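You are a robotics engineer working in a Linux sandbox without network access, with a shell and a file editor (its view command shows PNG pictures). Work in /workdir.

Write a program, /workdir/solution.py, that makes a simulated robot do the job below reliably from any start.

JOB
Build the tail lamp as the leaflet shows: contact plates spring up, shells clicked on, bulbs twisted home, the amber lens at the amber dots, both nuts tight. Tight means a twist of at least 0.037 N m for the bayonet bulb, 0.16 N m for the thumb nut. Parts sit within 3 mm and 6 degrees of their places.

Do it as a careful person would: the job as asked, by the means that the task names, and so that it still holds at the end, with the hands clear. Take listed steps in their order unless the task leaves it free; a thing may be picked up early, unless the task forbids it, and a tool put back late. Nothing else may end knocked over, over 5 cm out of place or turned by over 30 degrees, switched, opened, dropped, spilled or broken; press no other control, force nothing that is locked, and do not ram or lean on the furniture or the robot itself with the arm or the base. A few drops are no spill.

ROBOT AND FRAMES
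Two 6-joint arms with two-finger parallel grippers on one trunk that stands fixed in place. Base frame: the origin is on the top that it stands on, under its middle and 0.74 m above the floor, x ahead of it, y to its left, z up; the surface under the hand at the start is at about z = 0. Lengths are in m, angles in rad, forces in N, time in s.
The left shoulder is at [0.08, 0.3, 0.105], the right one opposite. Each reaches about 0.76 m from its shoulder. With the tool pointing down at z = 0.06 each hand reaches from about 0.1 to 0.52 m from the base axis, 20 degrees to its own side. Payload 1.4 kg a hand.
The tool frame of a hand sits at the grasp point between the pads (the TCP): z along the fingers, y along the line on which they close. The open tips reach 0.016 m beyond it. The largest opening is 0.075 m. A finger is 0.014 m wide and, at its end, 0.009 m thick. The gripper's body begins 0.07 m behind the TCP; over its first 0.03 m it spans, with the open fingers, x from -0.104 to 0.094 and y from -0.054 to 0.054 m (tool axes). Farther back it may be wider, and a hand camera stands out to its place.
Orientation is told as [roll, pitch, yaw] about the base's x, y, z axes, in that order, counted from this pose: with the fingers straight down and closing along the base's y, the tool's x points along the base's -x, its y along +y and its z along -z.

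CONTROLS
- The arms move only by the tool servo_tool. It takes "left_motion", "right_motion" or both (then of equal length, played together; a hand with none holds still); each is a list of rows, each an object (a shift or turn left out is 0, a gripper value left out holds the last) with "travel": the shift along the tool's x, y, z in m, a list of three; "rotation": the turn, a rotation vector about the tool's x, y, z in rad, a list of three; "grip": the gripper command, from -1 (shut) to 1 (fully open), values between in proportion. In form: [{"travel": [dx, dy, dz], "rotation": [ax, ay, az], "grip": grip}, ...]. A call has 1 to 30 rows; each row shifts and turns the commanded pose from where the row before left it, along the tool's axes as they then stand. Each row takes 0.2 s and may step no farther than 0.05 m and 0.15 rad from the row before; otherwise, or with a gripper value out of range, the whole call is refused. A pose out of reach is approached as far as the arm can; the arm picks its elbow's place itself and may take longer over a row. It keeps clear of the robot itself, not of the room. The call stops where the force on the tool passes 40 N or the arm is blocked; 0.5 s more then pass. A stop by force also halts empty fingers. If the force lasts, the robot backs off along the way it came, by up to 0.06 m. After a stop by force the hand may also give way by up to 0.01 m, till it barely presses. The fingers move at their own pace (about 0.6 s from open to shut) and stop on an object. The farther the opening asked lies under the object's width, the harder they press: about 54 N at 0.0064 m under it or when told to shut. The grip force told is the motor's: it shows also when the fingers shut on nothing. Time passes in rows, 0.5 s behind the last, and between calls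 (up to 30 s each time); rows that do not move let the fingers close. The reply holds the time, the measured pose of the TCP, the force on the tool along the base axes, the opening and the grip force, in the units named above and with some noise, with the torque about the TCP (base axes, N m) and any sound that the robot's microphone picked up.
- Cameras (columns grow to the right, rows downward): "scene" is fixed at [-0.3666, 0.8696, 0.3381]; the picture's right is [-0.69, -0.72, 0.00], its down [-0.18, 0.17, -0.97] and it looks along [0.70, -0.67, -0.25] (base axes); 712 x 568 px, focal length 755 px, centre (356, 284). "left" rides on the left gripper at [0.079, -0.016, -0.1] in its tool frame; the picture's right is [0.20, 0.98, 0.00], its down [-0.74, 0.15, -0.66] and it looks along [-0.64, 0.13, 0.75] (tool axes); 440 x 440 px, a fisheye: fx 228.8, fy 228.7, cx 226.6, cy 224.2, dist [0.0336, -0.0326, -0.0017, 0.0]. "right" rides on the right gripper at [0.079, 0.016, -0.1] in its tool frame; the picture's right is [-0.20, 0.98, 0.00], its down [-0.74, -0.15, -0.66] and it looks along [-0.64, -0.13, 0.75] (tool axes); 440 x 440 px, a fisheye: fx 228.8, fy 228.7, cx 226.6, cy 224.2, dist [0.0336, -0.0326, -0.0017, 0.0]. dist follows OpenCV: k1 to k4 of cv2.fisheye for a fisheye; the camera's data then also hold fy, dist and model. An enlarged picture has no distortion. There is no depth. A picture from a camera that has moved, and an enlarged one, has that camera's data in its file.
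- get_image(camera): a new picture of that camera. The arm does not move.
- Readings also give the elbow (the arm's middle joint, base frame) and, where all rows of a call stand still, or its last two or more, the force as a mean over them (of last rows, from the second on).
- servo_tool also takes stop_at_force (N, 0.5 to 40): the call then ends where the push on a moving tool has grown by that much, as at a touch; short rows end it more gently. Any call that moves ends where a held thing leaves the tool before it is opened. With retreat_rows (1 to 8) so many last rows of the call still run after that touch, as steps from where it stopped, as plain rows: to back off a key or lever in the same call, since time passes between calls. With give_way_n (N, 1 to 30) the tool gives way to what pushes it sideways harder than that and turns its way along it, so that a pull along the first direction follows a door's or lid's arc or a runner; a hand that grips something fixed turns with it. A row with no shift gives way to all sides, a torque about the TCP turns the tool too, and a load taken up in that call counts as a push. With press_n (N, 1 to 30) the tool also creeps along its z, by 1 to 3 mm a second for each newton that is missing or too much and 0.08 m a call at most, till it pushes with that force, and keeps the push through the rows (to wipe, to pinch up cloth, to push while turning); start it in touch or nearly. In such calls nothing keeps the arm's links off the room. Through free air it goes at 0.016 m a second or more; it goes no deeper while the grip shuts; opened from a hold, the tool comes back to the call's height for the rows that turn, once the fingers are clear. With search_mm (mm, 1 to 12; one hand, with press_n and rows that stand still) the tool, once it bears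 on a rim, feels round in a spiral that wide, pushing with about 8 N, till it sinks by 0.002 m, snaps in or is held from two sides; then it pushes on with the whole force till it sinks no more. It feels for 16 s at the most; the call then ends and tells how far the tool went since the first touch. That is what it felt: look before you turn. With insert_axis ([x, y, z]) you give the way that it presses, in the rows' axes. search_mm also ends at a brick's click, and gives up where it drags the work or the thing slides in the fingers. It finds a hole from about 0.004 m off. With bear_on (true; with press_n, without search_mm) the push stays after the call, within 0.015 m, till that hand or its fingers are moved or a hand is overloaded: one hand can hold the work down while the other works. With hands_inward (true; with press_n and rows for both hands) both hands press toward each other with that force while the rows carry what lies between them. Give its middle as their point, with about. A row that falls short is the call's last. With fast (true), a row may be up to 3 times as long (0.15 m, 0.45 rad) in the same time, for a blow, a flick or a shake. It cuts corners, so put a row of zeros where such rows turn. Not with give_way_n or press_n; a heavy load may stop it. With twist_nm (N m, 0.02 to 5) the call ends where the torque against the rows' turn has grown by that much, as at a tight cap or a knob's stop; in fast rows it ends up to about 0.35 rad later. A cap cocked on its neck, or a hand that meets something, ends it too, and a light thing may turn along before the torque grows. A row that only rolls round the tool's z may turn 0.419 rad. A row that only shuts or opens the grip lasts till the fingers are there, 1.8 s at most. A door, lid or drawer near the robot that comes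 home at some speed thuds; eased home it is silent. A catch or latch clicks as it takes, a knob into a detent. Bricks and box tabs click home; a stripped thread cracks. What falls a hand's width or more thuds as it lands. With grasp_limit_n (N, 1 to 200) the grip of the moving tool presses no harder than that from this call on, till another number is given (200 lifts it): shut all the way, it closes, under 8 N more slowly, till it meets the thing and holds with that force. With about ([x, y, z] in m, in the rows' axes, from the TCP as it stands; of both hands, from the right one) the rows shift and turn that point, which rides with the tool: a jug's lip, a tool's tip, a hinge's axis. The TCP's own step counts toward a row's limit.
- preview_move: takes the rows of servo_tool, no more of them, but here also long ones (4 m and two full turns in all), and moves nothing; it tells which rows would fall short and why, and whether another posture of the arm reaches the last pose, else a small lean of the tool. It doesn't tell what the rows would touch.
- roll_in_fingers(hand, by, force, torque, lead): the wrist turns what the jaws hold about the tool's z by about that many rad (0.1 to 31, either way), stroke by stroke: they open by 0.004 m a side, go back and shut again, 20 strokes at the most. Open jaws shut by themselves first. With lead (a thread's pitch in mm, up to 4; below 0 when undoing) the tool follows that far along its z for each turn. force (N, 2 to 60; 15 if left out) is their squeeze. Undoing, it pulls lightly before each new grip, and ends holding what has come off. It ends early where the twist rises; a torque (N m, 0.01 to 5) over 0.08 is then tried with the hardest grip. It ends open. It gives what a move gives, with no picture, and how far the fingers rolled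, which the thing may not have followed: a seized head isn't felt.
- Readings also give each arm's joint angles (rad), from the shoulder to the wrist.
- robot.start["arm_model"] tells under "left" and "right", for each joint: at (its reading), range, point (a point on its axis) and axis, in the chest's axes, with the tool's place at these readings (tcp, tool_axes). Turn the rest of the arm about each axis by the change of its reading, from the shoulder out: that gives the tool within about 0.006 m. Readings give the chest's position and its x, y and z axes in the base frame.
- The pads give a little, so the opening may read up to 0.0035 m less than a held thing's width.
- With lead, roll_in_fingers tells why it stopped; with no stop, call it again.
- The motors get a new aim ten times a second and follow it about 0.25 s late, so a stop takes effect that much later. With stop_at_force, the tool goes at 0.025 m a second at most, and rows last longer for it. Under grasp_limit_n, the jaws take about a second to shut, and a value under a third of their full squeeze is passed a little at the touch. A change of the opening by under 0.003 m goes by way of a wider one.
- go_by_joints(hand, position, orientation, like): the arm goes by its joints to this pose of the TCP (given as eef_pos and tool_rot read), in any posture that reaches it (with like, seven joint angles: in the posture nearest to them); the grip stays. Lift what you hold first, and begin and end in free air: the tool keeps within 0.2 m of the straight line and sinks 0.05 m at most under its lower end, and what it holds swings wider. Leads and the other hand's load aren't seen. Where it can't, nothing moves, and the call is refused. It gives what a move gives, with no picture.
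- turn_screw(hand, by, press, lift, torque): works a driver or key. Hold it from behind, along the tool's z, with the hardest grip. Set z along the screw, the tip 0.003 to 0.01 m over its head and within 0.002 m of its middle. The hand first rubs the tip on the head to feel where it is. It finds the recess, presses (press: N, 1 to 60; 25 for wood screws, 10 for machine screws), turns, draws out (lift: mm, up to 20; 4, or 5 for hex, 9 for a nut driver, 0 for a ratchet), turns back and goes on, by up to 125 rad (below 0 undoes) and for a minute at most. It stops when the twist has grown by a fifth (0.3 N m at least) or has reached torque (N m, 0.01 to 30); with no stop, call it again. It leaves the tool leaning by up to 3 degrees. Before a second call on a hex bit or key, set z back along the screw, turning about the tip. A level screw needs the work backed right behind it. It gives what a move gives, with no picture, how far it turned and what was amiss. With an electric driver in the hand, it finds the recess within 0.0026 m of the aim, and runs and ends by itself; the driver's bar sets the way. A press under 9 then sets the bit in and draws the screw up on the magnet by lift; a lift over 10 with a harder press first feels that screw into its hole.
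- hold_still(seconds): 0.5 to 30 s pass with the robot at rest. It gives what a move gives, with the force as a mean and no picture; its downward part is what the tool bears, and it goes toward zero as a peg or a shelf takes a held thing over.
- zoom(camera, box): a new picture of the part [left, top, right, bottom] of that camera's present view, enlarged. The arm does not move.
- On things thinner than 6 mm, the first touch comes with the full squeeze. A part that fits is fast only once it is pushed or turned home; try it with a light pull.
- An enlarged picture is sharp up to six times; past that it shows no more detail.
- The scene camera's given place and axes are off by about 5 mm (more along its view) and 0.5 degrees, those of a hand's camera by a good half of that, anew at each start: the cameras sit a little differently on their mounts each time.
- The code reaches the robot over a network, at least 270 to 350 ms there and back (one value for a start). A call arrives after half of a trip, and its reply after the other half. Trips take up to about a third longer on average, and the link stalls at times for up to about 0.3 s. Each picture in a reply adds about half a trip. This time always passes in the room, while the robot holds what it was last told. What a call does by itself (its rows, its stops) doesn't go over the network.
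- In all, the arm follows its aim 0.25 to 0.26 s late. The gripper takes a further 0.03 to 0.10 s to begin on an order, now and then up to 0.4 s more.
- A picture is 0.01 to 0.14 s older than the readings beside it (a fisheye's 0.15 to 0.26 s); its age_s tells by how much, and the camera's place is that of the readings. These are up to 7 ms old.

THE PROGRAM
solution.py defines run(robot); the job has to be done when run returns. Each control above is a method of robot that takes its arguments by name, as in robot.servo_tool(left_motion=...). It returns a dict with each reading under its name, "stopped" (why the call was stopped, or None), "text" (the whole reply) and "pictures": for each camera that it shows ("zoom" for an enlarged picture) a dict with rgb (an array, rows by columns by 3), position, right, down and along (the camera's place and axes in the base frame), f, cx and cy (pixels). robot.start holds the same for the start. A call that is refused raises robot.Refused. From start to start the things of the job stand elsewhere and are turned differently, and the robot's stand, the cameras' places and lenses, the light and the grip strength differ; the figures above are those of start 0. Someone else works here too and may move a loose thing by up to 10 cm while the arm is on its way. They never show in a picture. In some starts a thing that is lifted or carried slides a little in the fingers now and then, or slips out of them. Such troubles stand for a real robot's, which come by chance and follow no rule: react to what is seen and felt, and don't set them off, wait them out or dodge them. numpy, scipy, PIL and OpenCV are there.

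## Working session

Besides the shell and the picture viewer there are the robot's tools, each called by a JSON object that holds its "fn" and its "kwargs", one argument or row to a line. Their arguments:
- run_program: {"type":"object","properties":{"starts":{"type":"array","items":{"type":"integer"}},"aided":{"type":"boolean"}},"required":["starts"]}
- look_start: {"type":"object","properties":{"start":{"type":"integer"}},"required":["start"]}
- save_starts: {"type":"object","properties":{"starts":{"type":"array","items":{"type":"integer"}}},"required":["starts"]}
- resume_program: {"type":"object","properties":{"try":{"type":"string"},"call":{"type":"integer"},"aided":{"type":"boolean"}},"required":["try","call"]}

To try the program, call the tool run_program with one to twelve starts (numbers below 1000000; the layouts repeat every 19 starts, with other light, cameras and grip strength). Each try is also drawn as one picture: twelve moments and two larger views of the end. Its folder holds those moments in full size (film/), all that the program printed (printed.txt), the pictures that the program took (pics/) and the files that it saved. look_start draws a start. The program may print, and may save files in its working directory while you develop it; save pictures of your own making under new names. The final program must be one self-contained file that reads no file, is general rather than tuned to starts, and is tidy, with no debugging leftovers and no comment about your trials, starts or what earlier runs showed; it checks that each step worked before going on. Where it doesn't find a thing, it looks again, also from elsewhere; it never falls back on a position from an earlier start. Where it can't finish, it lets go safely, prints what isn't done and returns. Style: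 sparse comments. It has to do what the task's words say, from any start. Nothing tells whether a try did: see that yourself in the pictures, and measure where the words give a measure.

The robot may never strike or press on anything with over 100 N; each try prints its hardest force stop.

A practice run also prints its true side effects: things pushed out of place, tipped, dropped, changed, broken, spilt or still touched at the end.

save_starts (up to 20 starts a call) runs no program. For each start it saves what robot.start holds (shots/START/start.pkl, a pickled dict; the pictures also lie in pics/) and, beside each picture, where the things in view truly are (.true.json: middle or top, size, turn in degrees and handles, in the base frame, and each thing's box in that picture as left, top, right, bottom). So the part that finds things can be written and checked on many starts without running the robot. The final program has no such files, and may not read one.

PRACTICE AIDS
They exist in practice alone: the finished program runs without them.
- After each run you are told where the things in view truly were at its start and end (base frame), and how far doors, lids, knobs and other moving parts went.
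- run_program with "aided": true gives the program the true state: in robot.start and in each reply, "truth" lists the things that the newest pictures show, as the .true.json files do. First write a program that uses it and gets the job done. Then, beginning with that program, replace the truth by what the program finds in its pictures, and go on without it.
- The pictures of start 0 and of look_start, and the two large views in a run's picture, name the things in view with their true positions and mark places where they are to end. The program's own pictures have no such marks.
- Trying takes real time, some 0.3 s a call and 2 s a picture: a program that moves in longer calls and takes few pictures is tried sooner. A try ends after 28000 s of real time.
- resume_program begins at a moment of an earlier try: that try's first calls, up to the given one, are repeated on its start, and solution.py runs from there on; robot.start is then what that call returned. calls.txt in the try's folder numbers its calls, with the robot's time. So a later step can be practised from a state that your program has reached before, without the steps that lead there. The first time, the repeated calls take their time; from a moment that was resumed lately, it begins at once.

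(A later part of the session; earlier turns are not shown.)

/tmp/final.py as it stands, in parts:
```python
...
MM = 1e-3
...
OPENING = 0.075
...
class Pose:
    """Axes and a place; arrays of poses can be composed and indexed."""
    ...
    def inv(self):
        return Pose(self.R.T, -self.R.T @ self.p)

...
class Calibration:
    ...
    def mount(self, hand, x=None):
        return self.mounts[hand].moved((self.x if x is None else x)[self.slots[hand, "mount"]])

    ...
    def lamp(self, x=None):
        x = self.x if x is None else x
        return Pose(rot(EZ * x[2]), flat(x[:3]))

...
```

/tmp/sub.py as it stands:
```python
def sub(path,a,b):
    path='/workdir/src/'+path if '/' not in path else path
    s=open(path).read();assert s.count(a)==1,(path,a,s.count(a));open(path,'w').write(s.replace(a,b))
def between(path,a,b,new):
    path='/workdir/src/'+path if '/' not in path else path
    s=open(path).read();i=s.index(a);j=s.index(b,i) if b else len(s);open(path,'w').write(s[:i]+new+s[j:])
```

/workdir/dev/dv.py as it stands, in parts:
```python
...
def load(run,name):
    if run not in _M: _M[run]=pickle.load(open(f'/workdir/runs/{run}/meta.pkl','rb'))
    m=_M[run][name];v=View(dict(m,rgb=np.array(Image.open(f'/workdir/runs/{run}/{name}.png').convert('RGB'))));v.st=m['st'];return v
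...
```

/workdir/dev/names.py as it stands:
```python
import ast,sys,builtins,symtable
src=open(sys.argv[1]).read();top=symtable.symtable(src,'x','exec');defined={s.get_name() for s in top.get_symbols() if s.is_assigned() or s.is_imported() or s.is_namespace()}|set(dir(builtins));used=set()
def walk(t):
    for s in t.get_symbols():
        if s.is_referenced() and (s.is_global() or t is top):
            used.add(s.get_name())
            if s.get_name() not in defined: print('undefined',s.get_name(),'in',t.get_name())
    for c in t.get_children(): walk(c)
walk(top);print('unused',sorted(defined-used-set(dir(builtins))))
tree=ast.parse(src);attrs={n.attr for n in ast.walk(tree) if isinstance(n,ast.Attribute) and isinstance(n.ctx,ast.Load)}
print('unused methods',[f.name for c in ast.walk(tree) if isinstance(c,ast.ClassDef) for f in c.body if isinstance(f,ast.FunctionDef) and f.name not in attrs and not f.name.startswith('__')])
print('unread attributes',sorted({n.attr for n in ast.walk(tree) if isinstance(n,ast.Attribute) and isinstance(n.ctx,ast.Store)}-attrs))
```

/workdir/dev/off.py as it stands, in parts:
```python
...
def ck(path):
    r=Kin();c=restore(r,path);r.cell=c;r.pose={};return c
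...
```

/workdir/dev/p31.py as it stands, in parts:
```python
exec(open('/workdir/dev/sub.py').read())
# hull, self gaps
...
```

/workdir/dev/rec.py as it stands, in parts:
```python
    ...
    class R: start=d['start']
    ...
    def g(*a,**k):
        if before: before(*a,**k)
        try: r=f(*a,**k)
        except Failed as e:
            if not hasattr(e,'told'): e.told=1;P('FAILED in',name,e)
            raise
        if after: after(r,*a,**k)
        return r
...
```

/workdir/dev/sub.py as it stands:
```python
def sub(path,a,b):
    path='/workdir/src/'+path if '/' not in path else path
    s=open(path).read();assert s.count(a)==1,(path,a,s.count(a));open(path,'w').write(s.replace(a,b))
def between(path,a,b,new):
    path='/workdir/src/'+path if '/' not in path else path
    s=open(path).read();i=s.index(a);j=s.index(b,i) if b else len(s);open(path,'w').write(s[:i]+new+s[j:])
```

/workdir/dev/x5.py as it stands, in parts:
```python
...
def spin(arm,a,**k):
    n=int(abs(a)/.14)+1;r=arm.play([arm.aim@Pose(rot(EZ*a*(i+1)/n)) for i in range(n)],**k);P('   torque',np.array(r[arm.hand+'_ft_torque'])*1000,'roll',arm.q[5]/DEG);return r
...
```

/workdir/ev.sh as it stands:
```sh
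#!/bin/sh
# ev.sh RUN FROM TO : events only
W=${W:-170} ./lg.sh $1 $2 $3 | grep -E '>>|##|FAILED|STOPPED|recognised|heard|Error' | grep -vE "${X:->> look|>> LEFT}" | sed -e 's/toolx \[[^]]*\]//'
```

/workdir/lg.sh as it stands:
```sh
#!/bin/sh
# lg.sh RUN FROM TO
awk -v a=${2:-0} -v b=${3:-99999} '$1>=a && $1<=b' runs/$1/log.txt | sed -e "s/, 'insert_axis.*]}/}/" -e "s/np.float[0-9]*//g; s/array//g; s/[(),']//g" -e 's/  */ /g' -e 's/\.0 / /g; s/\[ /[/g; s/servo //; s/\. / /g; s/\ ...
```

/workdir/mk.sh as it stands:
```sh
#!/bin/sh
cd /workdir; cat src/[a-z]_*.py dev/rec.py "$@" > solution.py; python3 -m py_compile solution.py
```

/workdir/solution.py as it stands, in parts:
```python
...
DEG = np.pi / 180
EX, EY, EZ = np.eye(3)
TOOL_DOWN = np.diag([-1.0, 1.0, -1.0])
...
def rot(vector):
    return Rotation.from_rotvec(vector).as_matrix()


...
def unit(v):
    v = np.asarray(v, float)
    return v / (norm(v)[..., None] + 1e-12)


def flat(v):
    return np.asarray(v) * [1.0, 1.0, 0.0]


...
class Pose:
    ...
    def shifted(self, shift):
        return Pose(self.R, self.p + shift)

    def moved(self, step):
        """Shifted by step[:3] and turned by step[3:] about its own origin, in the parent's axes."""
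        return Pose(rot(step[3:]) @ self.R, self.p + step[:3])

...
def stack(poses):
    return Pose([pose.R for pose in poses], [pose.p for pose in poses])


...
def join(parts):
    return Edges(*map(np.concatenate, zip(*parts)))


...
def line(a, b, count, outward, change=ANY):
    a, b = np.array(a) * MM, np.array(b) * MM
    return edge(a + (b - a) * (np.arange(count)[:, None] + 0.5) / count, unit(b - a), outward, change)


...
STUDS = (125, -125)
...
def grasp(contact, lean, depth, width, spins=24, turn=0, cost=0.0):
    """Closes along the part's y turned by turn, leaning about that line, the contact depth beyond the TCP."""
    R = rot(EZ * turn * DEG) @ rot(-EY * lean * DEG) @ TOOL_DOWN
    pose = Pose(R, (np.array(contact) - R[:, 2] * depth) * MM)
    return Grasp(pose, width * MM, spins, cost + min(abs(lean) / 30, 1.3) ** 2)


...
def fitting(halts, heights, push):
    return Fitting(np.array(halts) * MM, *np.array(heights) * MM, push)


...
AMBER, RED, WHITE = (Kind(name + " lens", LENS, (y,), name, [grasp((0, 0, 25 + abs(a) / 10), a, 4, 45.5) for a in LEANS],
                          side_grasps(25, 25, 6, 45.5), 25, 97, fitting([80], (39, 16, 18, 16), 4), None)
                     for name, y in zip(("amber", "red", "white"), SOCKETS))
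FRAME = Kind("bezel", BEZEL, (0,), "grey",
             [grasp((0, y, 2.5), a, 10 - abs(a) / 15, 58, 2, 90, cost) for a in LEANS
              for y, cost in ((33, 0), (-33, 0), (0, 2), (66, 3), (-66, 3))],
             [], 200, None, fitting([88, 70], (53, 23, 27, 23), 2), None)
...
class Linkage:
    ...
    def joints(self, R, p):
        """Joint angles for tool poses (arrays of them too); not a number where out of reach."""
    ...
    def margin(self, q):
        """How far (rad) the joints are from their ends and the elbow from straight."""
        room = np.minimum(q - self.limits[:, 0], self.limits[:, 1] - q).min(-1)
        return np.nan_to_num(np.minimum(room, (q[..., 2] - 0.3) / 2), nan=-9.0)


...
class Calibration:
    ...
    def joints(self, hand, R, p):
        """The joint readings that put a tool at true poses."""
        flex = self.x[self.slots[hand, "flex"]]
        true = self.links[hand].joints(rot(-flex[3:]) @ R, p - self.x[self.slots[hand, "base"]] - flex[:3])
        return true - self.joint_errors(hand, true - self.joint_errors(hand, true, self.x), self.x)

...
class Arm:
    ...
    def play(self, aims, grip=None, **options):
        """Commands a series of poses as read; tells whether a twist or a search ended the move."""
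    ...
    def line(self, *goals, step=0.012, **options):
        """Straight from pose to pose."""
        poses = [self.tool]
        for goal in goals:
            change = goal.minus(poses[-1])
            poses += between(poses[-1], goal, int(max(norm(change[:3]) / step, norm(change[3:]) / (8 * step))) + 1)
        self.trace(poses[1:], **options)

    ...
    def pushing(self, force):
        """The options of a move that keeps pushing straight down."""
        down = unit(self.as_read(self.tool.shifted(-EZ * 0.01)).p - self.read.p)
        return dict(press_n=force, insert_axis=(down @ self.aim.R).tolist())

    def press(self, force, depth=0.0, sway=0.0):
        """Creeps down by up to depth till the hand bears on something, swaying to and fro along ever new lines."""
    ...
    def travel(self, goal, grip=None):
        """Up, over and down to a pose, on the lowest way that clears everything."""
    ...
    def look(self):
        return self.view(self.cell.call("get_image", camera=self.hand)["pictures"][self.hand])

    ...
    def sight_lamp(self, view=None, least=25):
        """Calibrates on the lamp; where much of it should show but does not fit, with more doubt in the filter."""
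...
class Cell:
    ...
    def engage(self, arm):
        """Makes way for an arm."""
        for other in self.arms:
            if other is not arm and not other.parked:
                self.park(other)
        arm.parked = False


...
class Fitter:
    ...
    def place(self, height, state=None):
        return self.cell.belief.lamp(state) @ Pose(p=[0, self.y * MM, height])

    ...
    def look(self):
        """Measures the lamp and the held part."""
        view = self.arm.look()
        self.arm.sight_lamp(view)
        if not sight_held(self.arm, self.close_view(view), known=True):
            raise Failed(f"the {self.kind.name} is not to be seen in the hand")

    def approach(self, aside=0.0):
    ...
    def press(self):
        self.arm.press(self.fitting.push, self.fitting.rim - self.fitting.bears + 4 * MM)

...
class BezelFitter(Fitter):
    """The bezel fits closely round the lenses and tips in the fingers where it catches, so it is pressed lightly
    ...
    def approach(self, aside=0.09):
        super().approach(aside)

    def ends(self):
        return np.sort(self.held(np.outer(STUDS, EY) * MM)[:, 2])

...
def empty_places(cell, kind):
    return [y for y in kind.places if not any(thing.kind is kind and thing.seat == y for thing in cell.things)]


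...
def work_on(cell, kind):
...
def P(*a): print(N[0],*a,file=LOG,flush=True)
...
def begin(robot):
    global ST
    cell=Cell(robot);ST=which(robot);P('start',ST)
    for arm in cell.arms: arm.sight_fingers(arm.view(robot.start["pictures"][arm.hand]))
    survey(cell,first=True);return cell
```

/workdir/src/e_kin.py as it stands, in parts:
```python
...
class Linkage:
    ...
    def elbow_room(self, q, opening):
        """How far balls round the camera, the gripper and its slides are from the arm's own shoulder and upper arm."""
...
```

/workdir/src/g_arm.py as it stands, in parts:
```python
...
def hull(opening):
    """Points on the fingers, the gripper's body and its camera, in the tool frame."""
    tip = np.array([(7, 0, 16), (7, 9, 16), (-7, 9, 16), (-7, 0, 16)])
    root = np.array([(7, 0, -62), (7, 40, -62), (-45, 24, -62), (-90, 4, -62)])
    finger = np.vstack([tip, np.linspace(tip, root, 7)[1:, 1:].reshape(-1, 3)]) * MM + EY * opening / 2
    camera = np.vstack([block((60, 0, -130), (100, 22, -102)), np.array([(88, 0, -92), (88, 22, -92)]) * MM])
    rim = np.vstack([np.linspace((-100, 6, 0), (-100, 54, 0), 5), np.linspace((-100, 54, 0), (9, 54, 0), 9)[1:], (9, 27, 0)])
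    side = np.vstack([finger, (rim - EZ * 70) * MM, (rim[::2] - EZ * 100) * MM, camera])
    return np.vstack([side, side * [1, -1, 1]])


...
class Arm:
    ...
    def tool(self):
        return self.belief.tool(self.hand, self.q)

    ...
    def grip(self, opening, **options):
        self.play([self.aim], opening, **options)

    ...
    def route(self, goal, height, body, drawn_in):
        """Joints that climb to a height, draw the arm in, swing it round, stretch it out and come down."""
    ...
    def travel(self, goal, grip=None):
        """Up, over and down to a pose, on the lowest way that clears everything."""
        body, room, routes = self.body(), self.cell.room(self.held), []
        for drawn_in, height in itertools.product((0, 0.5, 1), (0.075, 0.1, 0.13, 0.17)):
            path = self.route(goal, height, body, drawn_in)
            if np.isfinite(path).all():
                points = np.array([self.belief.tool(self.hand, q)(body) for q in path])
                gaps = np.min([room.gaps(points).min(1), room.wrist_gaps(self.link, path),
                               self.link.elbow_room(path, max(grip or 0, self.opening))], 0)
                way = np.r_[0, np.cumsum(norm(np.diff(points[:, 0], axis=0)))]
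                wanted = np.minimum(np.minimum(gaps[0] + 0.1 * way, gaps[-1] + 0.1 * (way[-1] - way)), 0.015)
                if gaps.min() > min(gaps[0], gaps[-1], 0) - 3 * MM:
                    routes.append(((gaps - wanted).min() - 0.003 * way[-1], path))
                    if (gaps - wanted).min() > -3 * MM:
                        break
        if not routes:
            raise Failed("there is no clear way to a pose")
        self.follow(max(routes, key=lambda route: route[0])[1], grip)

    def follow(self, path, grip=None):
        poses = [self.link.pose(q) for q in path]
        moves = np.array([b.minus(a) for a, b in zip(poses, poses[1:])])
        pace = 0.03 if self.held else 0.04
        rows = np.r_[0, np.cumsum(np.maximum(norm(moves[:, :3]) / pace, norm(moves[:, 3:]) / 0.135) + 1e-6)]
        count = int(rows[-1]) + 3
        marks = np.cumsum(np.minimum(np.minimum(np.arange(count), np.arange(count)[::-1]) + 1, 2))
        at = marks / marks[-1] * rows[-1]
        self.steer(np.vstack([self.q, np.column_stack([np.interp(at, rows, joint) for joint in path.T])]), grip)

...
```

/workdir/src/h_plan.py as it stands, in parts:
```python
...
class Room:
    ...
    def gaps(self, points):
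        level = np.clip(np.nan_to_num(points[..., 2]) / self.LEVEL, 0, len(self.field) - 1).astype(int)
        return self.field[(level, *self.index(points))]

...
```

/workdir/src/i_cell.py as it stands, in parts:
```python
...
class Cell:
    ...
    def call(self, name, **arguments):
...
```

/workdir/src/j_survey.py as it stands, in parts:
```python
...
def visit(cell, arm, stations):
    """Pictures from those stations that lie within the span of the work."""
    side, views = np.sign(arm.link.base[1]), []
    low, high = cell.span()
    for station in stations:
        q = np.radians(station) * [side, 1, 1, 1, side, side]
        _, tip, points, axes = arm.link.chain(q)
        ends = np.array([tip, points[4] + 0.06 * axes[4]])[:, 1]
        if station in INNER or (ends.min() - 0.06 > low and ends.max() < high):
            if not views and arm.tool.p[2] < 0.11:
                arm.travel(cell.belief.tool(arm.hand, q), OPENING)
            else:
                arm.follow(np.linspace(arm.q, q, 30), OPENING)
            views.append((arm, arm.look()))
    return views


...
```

```bash
cd /workdir && cat > q.sh <<'E'
#!/bin/sh
# q.sh RUN FROM TO : log with one fit line per call
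W=${W:-140} ./lg.sh $1 $2 $3 | grep -v "sync\|checkpoint" | awk '{k=$1 $2 $3; if(!($2=="fit" && k==last))print; last=k}'
E
chmod +x q.sh; X='>> look|>> LEFT|stroke|turned|pressed|entered|sits True' ./ev.sh 033_start43 400 500;  ./q.sh 033_start56 58 100
```

```text
438 >> tight True
441 ## examine amber lens [461.2 318 30.6] 0.70
444 recognised amber lens 0.74 [470.9 316.3 -1.3] 0
444 ## take amber lens [470.9 316.3 30.6] tilt 0 left cost 2.8 lean 20 final 0
471 ## examine red lens [587.5 415 30.6] 0.67
474 recognised red lens 0.76 [595.7 418.4 -4.6] 0
474 FAILED in advance the red lens cannot be reached
474 ## examine red lens [595.7 418.4 30.6] 1.00
477 recognised red lens 0.77 [596 416 -4.7] 0
477 FAILED in advance the red lens cannot be reached
477 ## examine red lens [596 416 30.6] 1.00
480 recognised red lens 0.74 [595.7 416.8 -4.3] 0
480 ## take red lens [595.7 416.8 30.6] tilt 0 left cost 4.2 lean 43 final 0
58 r 1 t157 [249 -116.6 22.2] F [1 0 0] Tz0.03 w0.5 {grasp_limit_n: 200} 
59 r 6 t159 [252 -116.6 45.2] F [0 1 -3] Tz-0.06 w0.5 
60 fit Plate 0.65 53 [247.5 -95.5 37 ] d [-0.1 0.9 0 -0.6 -0.3 -0.3]
61 r 19 t165 [345.2 -267.4 59.6] F [-1 -1 2] Tz-0.02 w0.5 
62 fit Lamp 0.79 103 [344.3 -207.6 0.7] d [-2.2 0.2 0.7 -0.1 0.2 0.2]
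63 fit Plate 0.49 40 [345.9 -274 36.2] d [0 -0.1 -0 -0 0.1 0.2]
63 >> look contact_plate -66 r est [0.9 -1 37.1] tilt 5 true 1 -1 36 -166 1
64 r 5 t171 [347.4 -264.7 58.7] F [-3 1 12] Tz0.15 w0.5 
65 fit Lamp 0.81 117 [345.2 -207.4 0.8] d [-1.1 -0.6 0.8 0 0.1 0 ]
66 fit Plate 0.46 38 [348 -272.9 37.2] d [0 -0 -0.1 0.1 -0 -0.1]
66 >> look contact_plate -66 r est [3 -0.2 37.2] tilt 1 true 3 1 36 -165 5
67 r 7 t178 [347.8 -264.5 56.2] F [-4 4 21] Tz0.12 w0.5 
68 r 6 t180 [347.5 -264.8 56 ] F [-2 3 22] Tz0.19 w0.5 
69 r 6 t182 [346.6 -265.3 55.6] F [-2 5 23] Tz0.17 w0.5 
69 settled [0.6 -0.5 8.9 -1.3 -0.3 0.3] lead [-1 0.7 -3.5 0.7 0.7 -0.6]
70 r 12 t185 [347.1 -264.3 58.8] F [2 2 2] Tz0.03 w0.5 {press_n: 4} 
72 >> pressed contact_plate -66 r est [1.4 0 37.5] tilt 1 true 1 1 36 -166 5
73 r 20 t193 [344.1 -267 48.7] F [3 4 5] Tz-0.07 w0.5 {search_mm: 3 press_n: 8} stopped in row 20 right hand: it sank and bears again or is 
75 fit Plate 0.38 32 [342.7 -273.3 29.7] d [-0.5 0.2 2.3 0.1 0.5 0.3]
76 >> STUCK contact_plate -66 r est [-2.4 -0.7 32.4] tilt 6 true -1 0 26 -166 2
77 r 6 t200 [345.6 -265 55.5] F [-3 7 24] Tz0.16 w0.5 
78 fit Lamp 0.81 118 [343.8 -208.1 -1.4] d [-2.5 -1.4 -1.4 -0.1 0.6 -0 ]
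79 fit Plate 0.40 34 [346.2 -272.3 40.6] d [0.4 0.2 -0.2 0.2 -0.3 0.1]
79 >> look contact_plate -66 r est [1.8 -0.3 37.8] tilt 13 true 2 2 35 -165 6
80 r 14 t208 [345.7 -272.2 47.6] F [-2 3 8] Tz-0.06 w0.5 
81 r 6 t210 [347.3 -269.4 45.1] F [-4 -2 4] Tz-0.01 w0.5 
81 settled [0.5 -0.3 -0.9 -0.3 0.2 -0 ] lead [-0.4 2.6 -3 0.7 0.4 -0.3]
82 r 12 t213 [347.5 -269.3 44.7] F [-1 0 7] Tz-0.01 w0.5 {press_n: 4} 
84 >> pressed contact_plate -66 r est [0.6 -0.7 24.5] tilt 1 true 0 -1 20 -165 7
85 r 20 t232 [350.6 -264.7 44.7] F [-8 -1 11] Tz0.16 w0.5 {search_mm: 4 press_n: 8} [the right tool went since the first touch: [0.002 0.003
87 fit Plate 0.57 48 [346.7 -272.3 26.7] d [-0.1 -0 -0.2 0.1 -0 -0.2]
88 >> STUCK contact_plate -66 r est [2 0.6 26.7] tilt 6 true 1 0 21 -163 6
89 r 6 t240 [346.2 -267 47.4] F [3 4 -1] Tz-0.06 w0.5 
90 fit Lamp 0.91 115 [346.5 -207 1.5] d [0.5 -0.1 1.5 -0.1 -0.2 -0 ]
91 fit Plate 0.46 39 [343.8 -271.5 24.4] d [0.1 0 -0.5 0.2 -0.2 -0.2]
91 >> look contact_plate -66 r est [-1 1.2 22.1] tilt 1 true -2 0 21 -165 8
92 r 7 t246 [346.1 -267.7 46.8] F [0 0 2] Tz0.01 w0.5 
93 r 7 t248 [345.6 -269.2 47.5] F [2 2 2] Tz-0.06 w0.5 
94 r 6 t250 [347.7 -268.3 48.6] F [-2 0 2] Tz0.01 w0.5 
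94 settled [0.8 0.6 -0.3 0.2 -0.1 -0.1] lead [0.7 0.2 1.4 -0.1 -0.1 0 ]
95 r 12 t253 [347.9 -269.5 43.5] F [-3 4 7] Tz-0.03 w0.5 {press_n: 4} 
97 >> pressed contact_plate -66 r est [0.6 -1 20.7] tilt 1 true 0 -1 20 -164 7
98 >> entered contact_plate -66 r est [0.6 -1 20.7] tilt 1 true 0 -1 20 -164 7
99 r 1 t257 [347.4 -269.3 44.2] F [-4 -3 1] Tz0.00 w14.1 
100 r 5 t259 [348.3 -269.4 65.9] F [0 0 -4] Tz0.02 w14.1 
```

```bash
cd /workdir && ./q.sh 033_start56 48 58 | grep "##\|recog"; cat > dev/m73.py <<'E'
exec(open('/workdir/dev/off.py').read())
run='033_start56';c=ck(run+'/ck_plate-66.pkl');lamp=c.belief.lamp();print(lamp.p)
for n in(63,66,79,75):
    d=pickle.load(open(sorted(glob.glob(f'/workdir/runs/{run}/fit/0{n}_Plate.pkl'))[0],'rb'));cam=Pose(d[0],d[1]);tool=cam@c.belief.mount('right').inv
    print(n,tool.p*1000,tool.R.round(2).tolist(),'stud top in tool',tool.inv(lamp(np.array([0,-.125,.037])))*1000, 'lowest',tool(hull(0))[:,2].min()*1000, tool(hull(0))[4:,2][hull(0)[4:,2]<-.03].min()*1000)
    room=c.room();g=room.gaps(tool(hull(0)));print(g.min()*1000,hull(0)[g.argmin()]*1000)
E
python3 dev/m73.py
```

```text
51 recognised contact plate 0.55 [245.9 -94.1 10.5] 89
51 ## take contact plate [246.3 -97.1 13.4] tilt 89 right cost 2.3 lean 43 final 0
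[ 0.35 -0.21 -0.  ]
63 [ 347.15 -267.71   59.56] [[0.17, -0.97, 0.16], [-0.72, -0.23, -0.65], [0.67, -0.01, -0.74]] stud top in tool [30.56 18.48 57.68] lowest 42.92324082190598 44.29610078766404
8.5 [-7.  0. 16.]
66 [ 348.89 -264.57   58.92] [[0.16, -0.97, 0.18], [-0.65, -0.24, -0.72], [0.74, 0.0, -0.67]] stud top in tool [26.45 21.45 61.97] lowest 31.631758779763924 31.631758779763924
11.499999 [-7.  0. 16.]
79 [ 347.41 -264.85   57.47] [[0.16, -0.97, 0.18], [-0.65, -0.24, -0.72], [0.74, 0.0, -0.67]] stud top in tool [27.34 19.86 61.21] lowest 29.64234542137841 29.64234542137841
6.499999 [-20.83   0.67   3.  ]
75 [ 344.43 -267.74   49.85] [[0.15, -0.98, 0.16], [-0.73, -0.22, -0.64], [0.66, -0.02, -0.75]] stud top in tool [38.3  14.98 50.51] lowest 33.047926194832506 35.20845274797485
1.5 [-7.  0. 16.]
```

```bash
cd /workdir
cat > dev/p32.py <<'E'
exec(open('/workdir/dev/sub.py').read())
sub('src/g_arm.py','''        """Up, over and down to a pose, on the lowest way that clears everything."""
        body,''','''        """Up, over and down to a pose, on the lowest way that clears everything, with the narrower opening."""
        if grip is not None and grip < self.opening - 3 * MM:
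            self.grip(grip)
        body,''')
sub('src/g_arm.py','self.link.elbow_room(path, max(grip or 0, self.opening))], 0)','self.link.elbow_room(path, self.opening)], 0)')
sub('src/g_arm.py','''        self.follow(max(routes, key=lambda route: route[0])[1], grip)

    def follow(self, path, grip=None):''','''        self.follow(max(routes, key=lambda route: route[0])[1])
        if grip is not None and grip > self.opening + 3 * MM:
            self.grip(grip)

    def follow(self, path):''')
sub('src/g_arm.py','for joint in path.T])]), grip)','for joint in path.T])]))')
sub('src/j_survey.py','arm.follow(np.linspace(arm.q, q, 30), OPENING)','arm.follow(np.linspace(arm.q, q, 30))')
sub('src/g_arm.py','root = np.array([(7, 0, -62), (7, 40, -62), (-45, 24, -62), (-90, 4, -62)])','root = np.array([(7, 0, -62), (7, 40, -62), (-104, 40, -62), (-104, 0, -62)])')
E
python3 dev/p32.py; sed -n 70,110p src/j_survey.py; python3 -c "
import pickle;print(len(pickle.load(open('/tmp/cams.pkl','rb'))))"; grep -h "^0 start" runs/033*/log.txt | tr '\n' ' '; sed -n 93,110p src/i_cell.py
```

```text
    for yaw in np.arange(-90, 90, 4) * DEG:
        outside = (np.abs(grid @ rot(EZ * yaw)[:2, :2]) - half).max(-1)
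        kernel = np.float32(np.where(outside < 0, 1, -1.0 * (outside < 0.015)))
        score = cv2.filter2D(np.float32(evidence), -1, kernel, borderType=cv2.BORDER_CONSTANT) / (outside < 0).sum()
        tries.append((score.max(), Pose(rot(EZ * yaw), COARSE.reshape(-1, 3)[score.argmax()])))
    return max(tries, key=lambda t: t[0])


def visit(cell, arm, stations):
    """Pictures from those stations that lie within the span of the work."""
    side, views = np.sign(arm.link.base[1]), []
    low, high = cell.span()
    for station in stations:
        q = np.radians(station) * [side, 1, 1, 1, side, side]
        _, tip, points, axes = arm.link.chain(q)
        ends = np.array([tip, points[4] + 0.06 * axes[4]])[:, 1]
        if station in INNER or (ends.min() - 0.06 > low and ends.max() < high):
            if not views and arm.tool.p[2] < 0.11:
                arm.travel(cell.belief.tool(arm.hand, q), OPENING)
            else:
                arm.follow(np.linspace(arm.q, q, 30))
            views.append((arm, arm.look()))
    return views


def find_lamp(cell, views):
    """Finds the blue jig, calibrates both arms on it and tells its ends apart by the amber dots."""
    belief = cell.belief
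    maps = []
    for arm, view in views:
        masks = shades(view, arm.table)
        maps.append(from_above(arm.unblocked(view), [np.where(masks["jig"], 1, np.where(masks["dark"], 0.3, -1))], 8 * MM)[0])
    bluest = np.argsort([-(evidence > 0.5).sum() for evidence in maps])[:4]
    _, pose, first = max(((*best_rectangle(maps[i], (0.052, 0.165)), views[i][1]) for i in bluest), key=lambda t: t[0])
    belief.x[:3] = *pose.p[:2], unrot(pose.R)[2]

    def worth(arm, view):
        return len(in_picture(arm.unblocked(view), LAMP, belief.lamp())[0]) / norm(view.pose.p - belief.lamp().p)
    sighted = []
    for arm, view in sorted(views, key=lambda pair: -worth(*pair) - 1e4 * (pair[1] is first)):
        belief.forget(arm.hand, np.ones(6))
19
0 start 5 0 start 2 0 start 1 0 start 3 0 start 8 0 start 14 0 start 10 0 start 12 0 start 17 0 start 3 0 start 17 0 start 2         room = min(arm.link.base[1] - low if side < 0 else high - arm.link.base[1], 0.4)
        swing = np.arcsin(np.clip((room - 0.1) / 0.3, 0, 0.95))
        arm.travel(self.belief.tool(arm.hand, np.r_[side * swing, np.radians([-10, 99, 90, 0, 0])]), OPENING)
        arm.parked = True

    def engage(self, arm):
        """Makes way for an arm."""
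        for other in self.arms:
            if other is not arm and not other.parked:
                self.park(other)
        arm.parked = False
```

```bash
cd /workdir && cat > dev/x34.py <<'E'


def probe(cell):
    lamp=cell.belief.lamp();W=0.02;out=[]
    best=[]
    def pose(y,yaw,lean,h,s,z):
        R=rot(EZ*yaw)@rot(EY*lean)@TOOL_DOWN;stud=cell.belief.lamp()(np.array([0,y*MM,0]))
        return Pose(R,stud+unit(flat(R[:,0]))*h-R[:,1]*s+EZ*z)
    for arm in cell.arms:
        for y in STUDS:
            for yaw in np.radians([0,15,-15,180]):
                for lean in np.radians([25,20,15]):
                    ps=stack([pose(y,yaw,lean,h,s,z) for h in(.025,.07) for s in(-.04,.04) for z in(.025,.062)])
                    m=arm.link.margin(arm.joints(ps.R,ps.p)).min()
                    if m>3*DEG and ps[0].R[2,0]>0: best.append((lean-abs(yaw)/3,arm,y,yaw,lean))
    _,arm,y,yaw,lean=max(best,key=lambda b:b[0]);P('probe',arm.hand,y,yaw,lean);cell.engage(arm)
    arm.travel(pose(y,yaw,lean,.05,0,.075),W)
    for h in(.03,.05,.07):
        arm.line(pose(y,yaw,lean,h,0,.075));arm.sight_lamp()
        for s in(-42,-35,-28,-21,-14,14,21,28,35,42):
            top=pose(y,yaw,lean,h,s*MM,.06)
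            arm.line(Pose(top.R,flat(arm.tool.p)+EZ*.062),top.shifted(EZ*.002),top.shifted(-EZ*.004),step=.008)
            arm.play([arm.aim]*26,**arm.pushing(4))
            st=cell.belief.lamp()(np.array([0,y*MM,.037]));P('>> touch',h,s,'stud in tool',arm.tool.inv(st)*1000,'low %.1f'%(arm.tool(hull(W))[:,2].min()*1000),'w %.1f'%(arm.opening*1000))
        arm.line(arm.tool.shifted(EZ*.04))

def wiggle(arm,kind):
    beat=np.arange(1,17)*np.pi/4;arm.heading+=2.0;lines=arm.heading+beat//np.pi*.8
    sway,rock={'A':(5,0),'B':(4,2.2),'C':(5,4.5),'E':(11,0),'F':(0,3)}[kind]
    sh=sway*MM*np.sin(beat)[:,None]*np.c_[np.cos(lines),np.sin(lines),0*lines]
    tu=rock*DEG*np.c_[np.sin(beat/2)*np.sign(np.sin(arm.heading)),np.sin(beat*.75),.8*np.sin(beat*1.25)]
    arm.play([arm.aim.moved(np.r_[a,b]) for a,b in zip(sh,tu)],**arm.pushing(2))

def trial(self,partly_in):
    arm=self.arm;rng=np.random.default_rng(int(self.cell.belief.x[1]*1e6)%9999);self.approach()
    while N[0]<400:
        over=self.tool(self.fitting.rim+6*MM)
        arm.line(Pose(arm.tool.R,flat(arm.tool.p)+EZ*over.p[2]),over,step=4*MM);self.look()
        e=rng.uniform(-1,1,3)*[1.2*MM,1.2*MM,.9*DEG]
        goal=self.place(self.fitting.rim+2*MM).moved(np.r_[e[:2],0,0,0,e[2]])@self.spin@arm.grasp.inv
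        arm.line(goal,step=2*MM);z0=self.height
        arm.press(2,6*MM);res=['plain %.1f'%(self.height*1000)]
        if self.height>48.5*MM:
            for k in rng.permutation(list('ABCEF'))[:4]:
                wiggle(arm,k);res.append('%s %.1f'%(k,self.height*1000))
                if self.height<48.5*MM: break
        self.look();P('>> trial',e/[MM,MM,DEG],' '.join(res),'ends',self.ends()*1000)
        if self.ends()[0]<36*MM:
            pass
    raise Budget

def run(robot):
    cell=begin(robot);lamp=cell.belief.lamp().p
    if lamp[0]>.335 and -.03<lamp[1]<.125: return probe(cell)
    BezelFitter.run=trial
    try:
        for kind in(AMBER,RED,WHITE,FRAME):
            for i in range(12):
                if empty_places(cell,kind):
                    with contextlib.suppress(Failed): work_on(cell,kind)
    except Budget: pass
E
./mk.sh dev/x34.py; python3 dev/names.py solution.py
```

```text
undefined self in top
undefined ST in run
undefined ST in begin
unused ['restore']
unused methods []
unread attributes []
```

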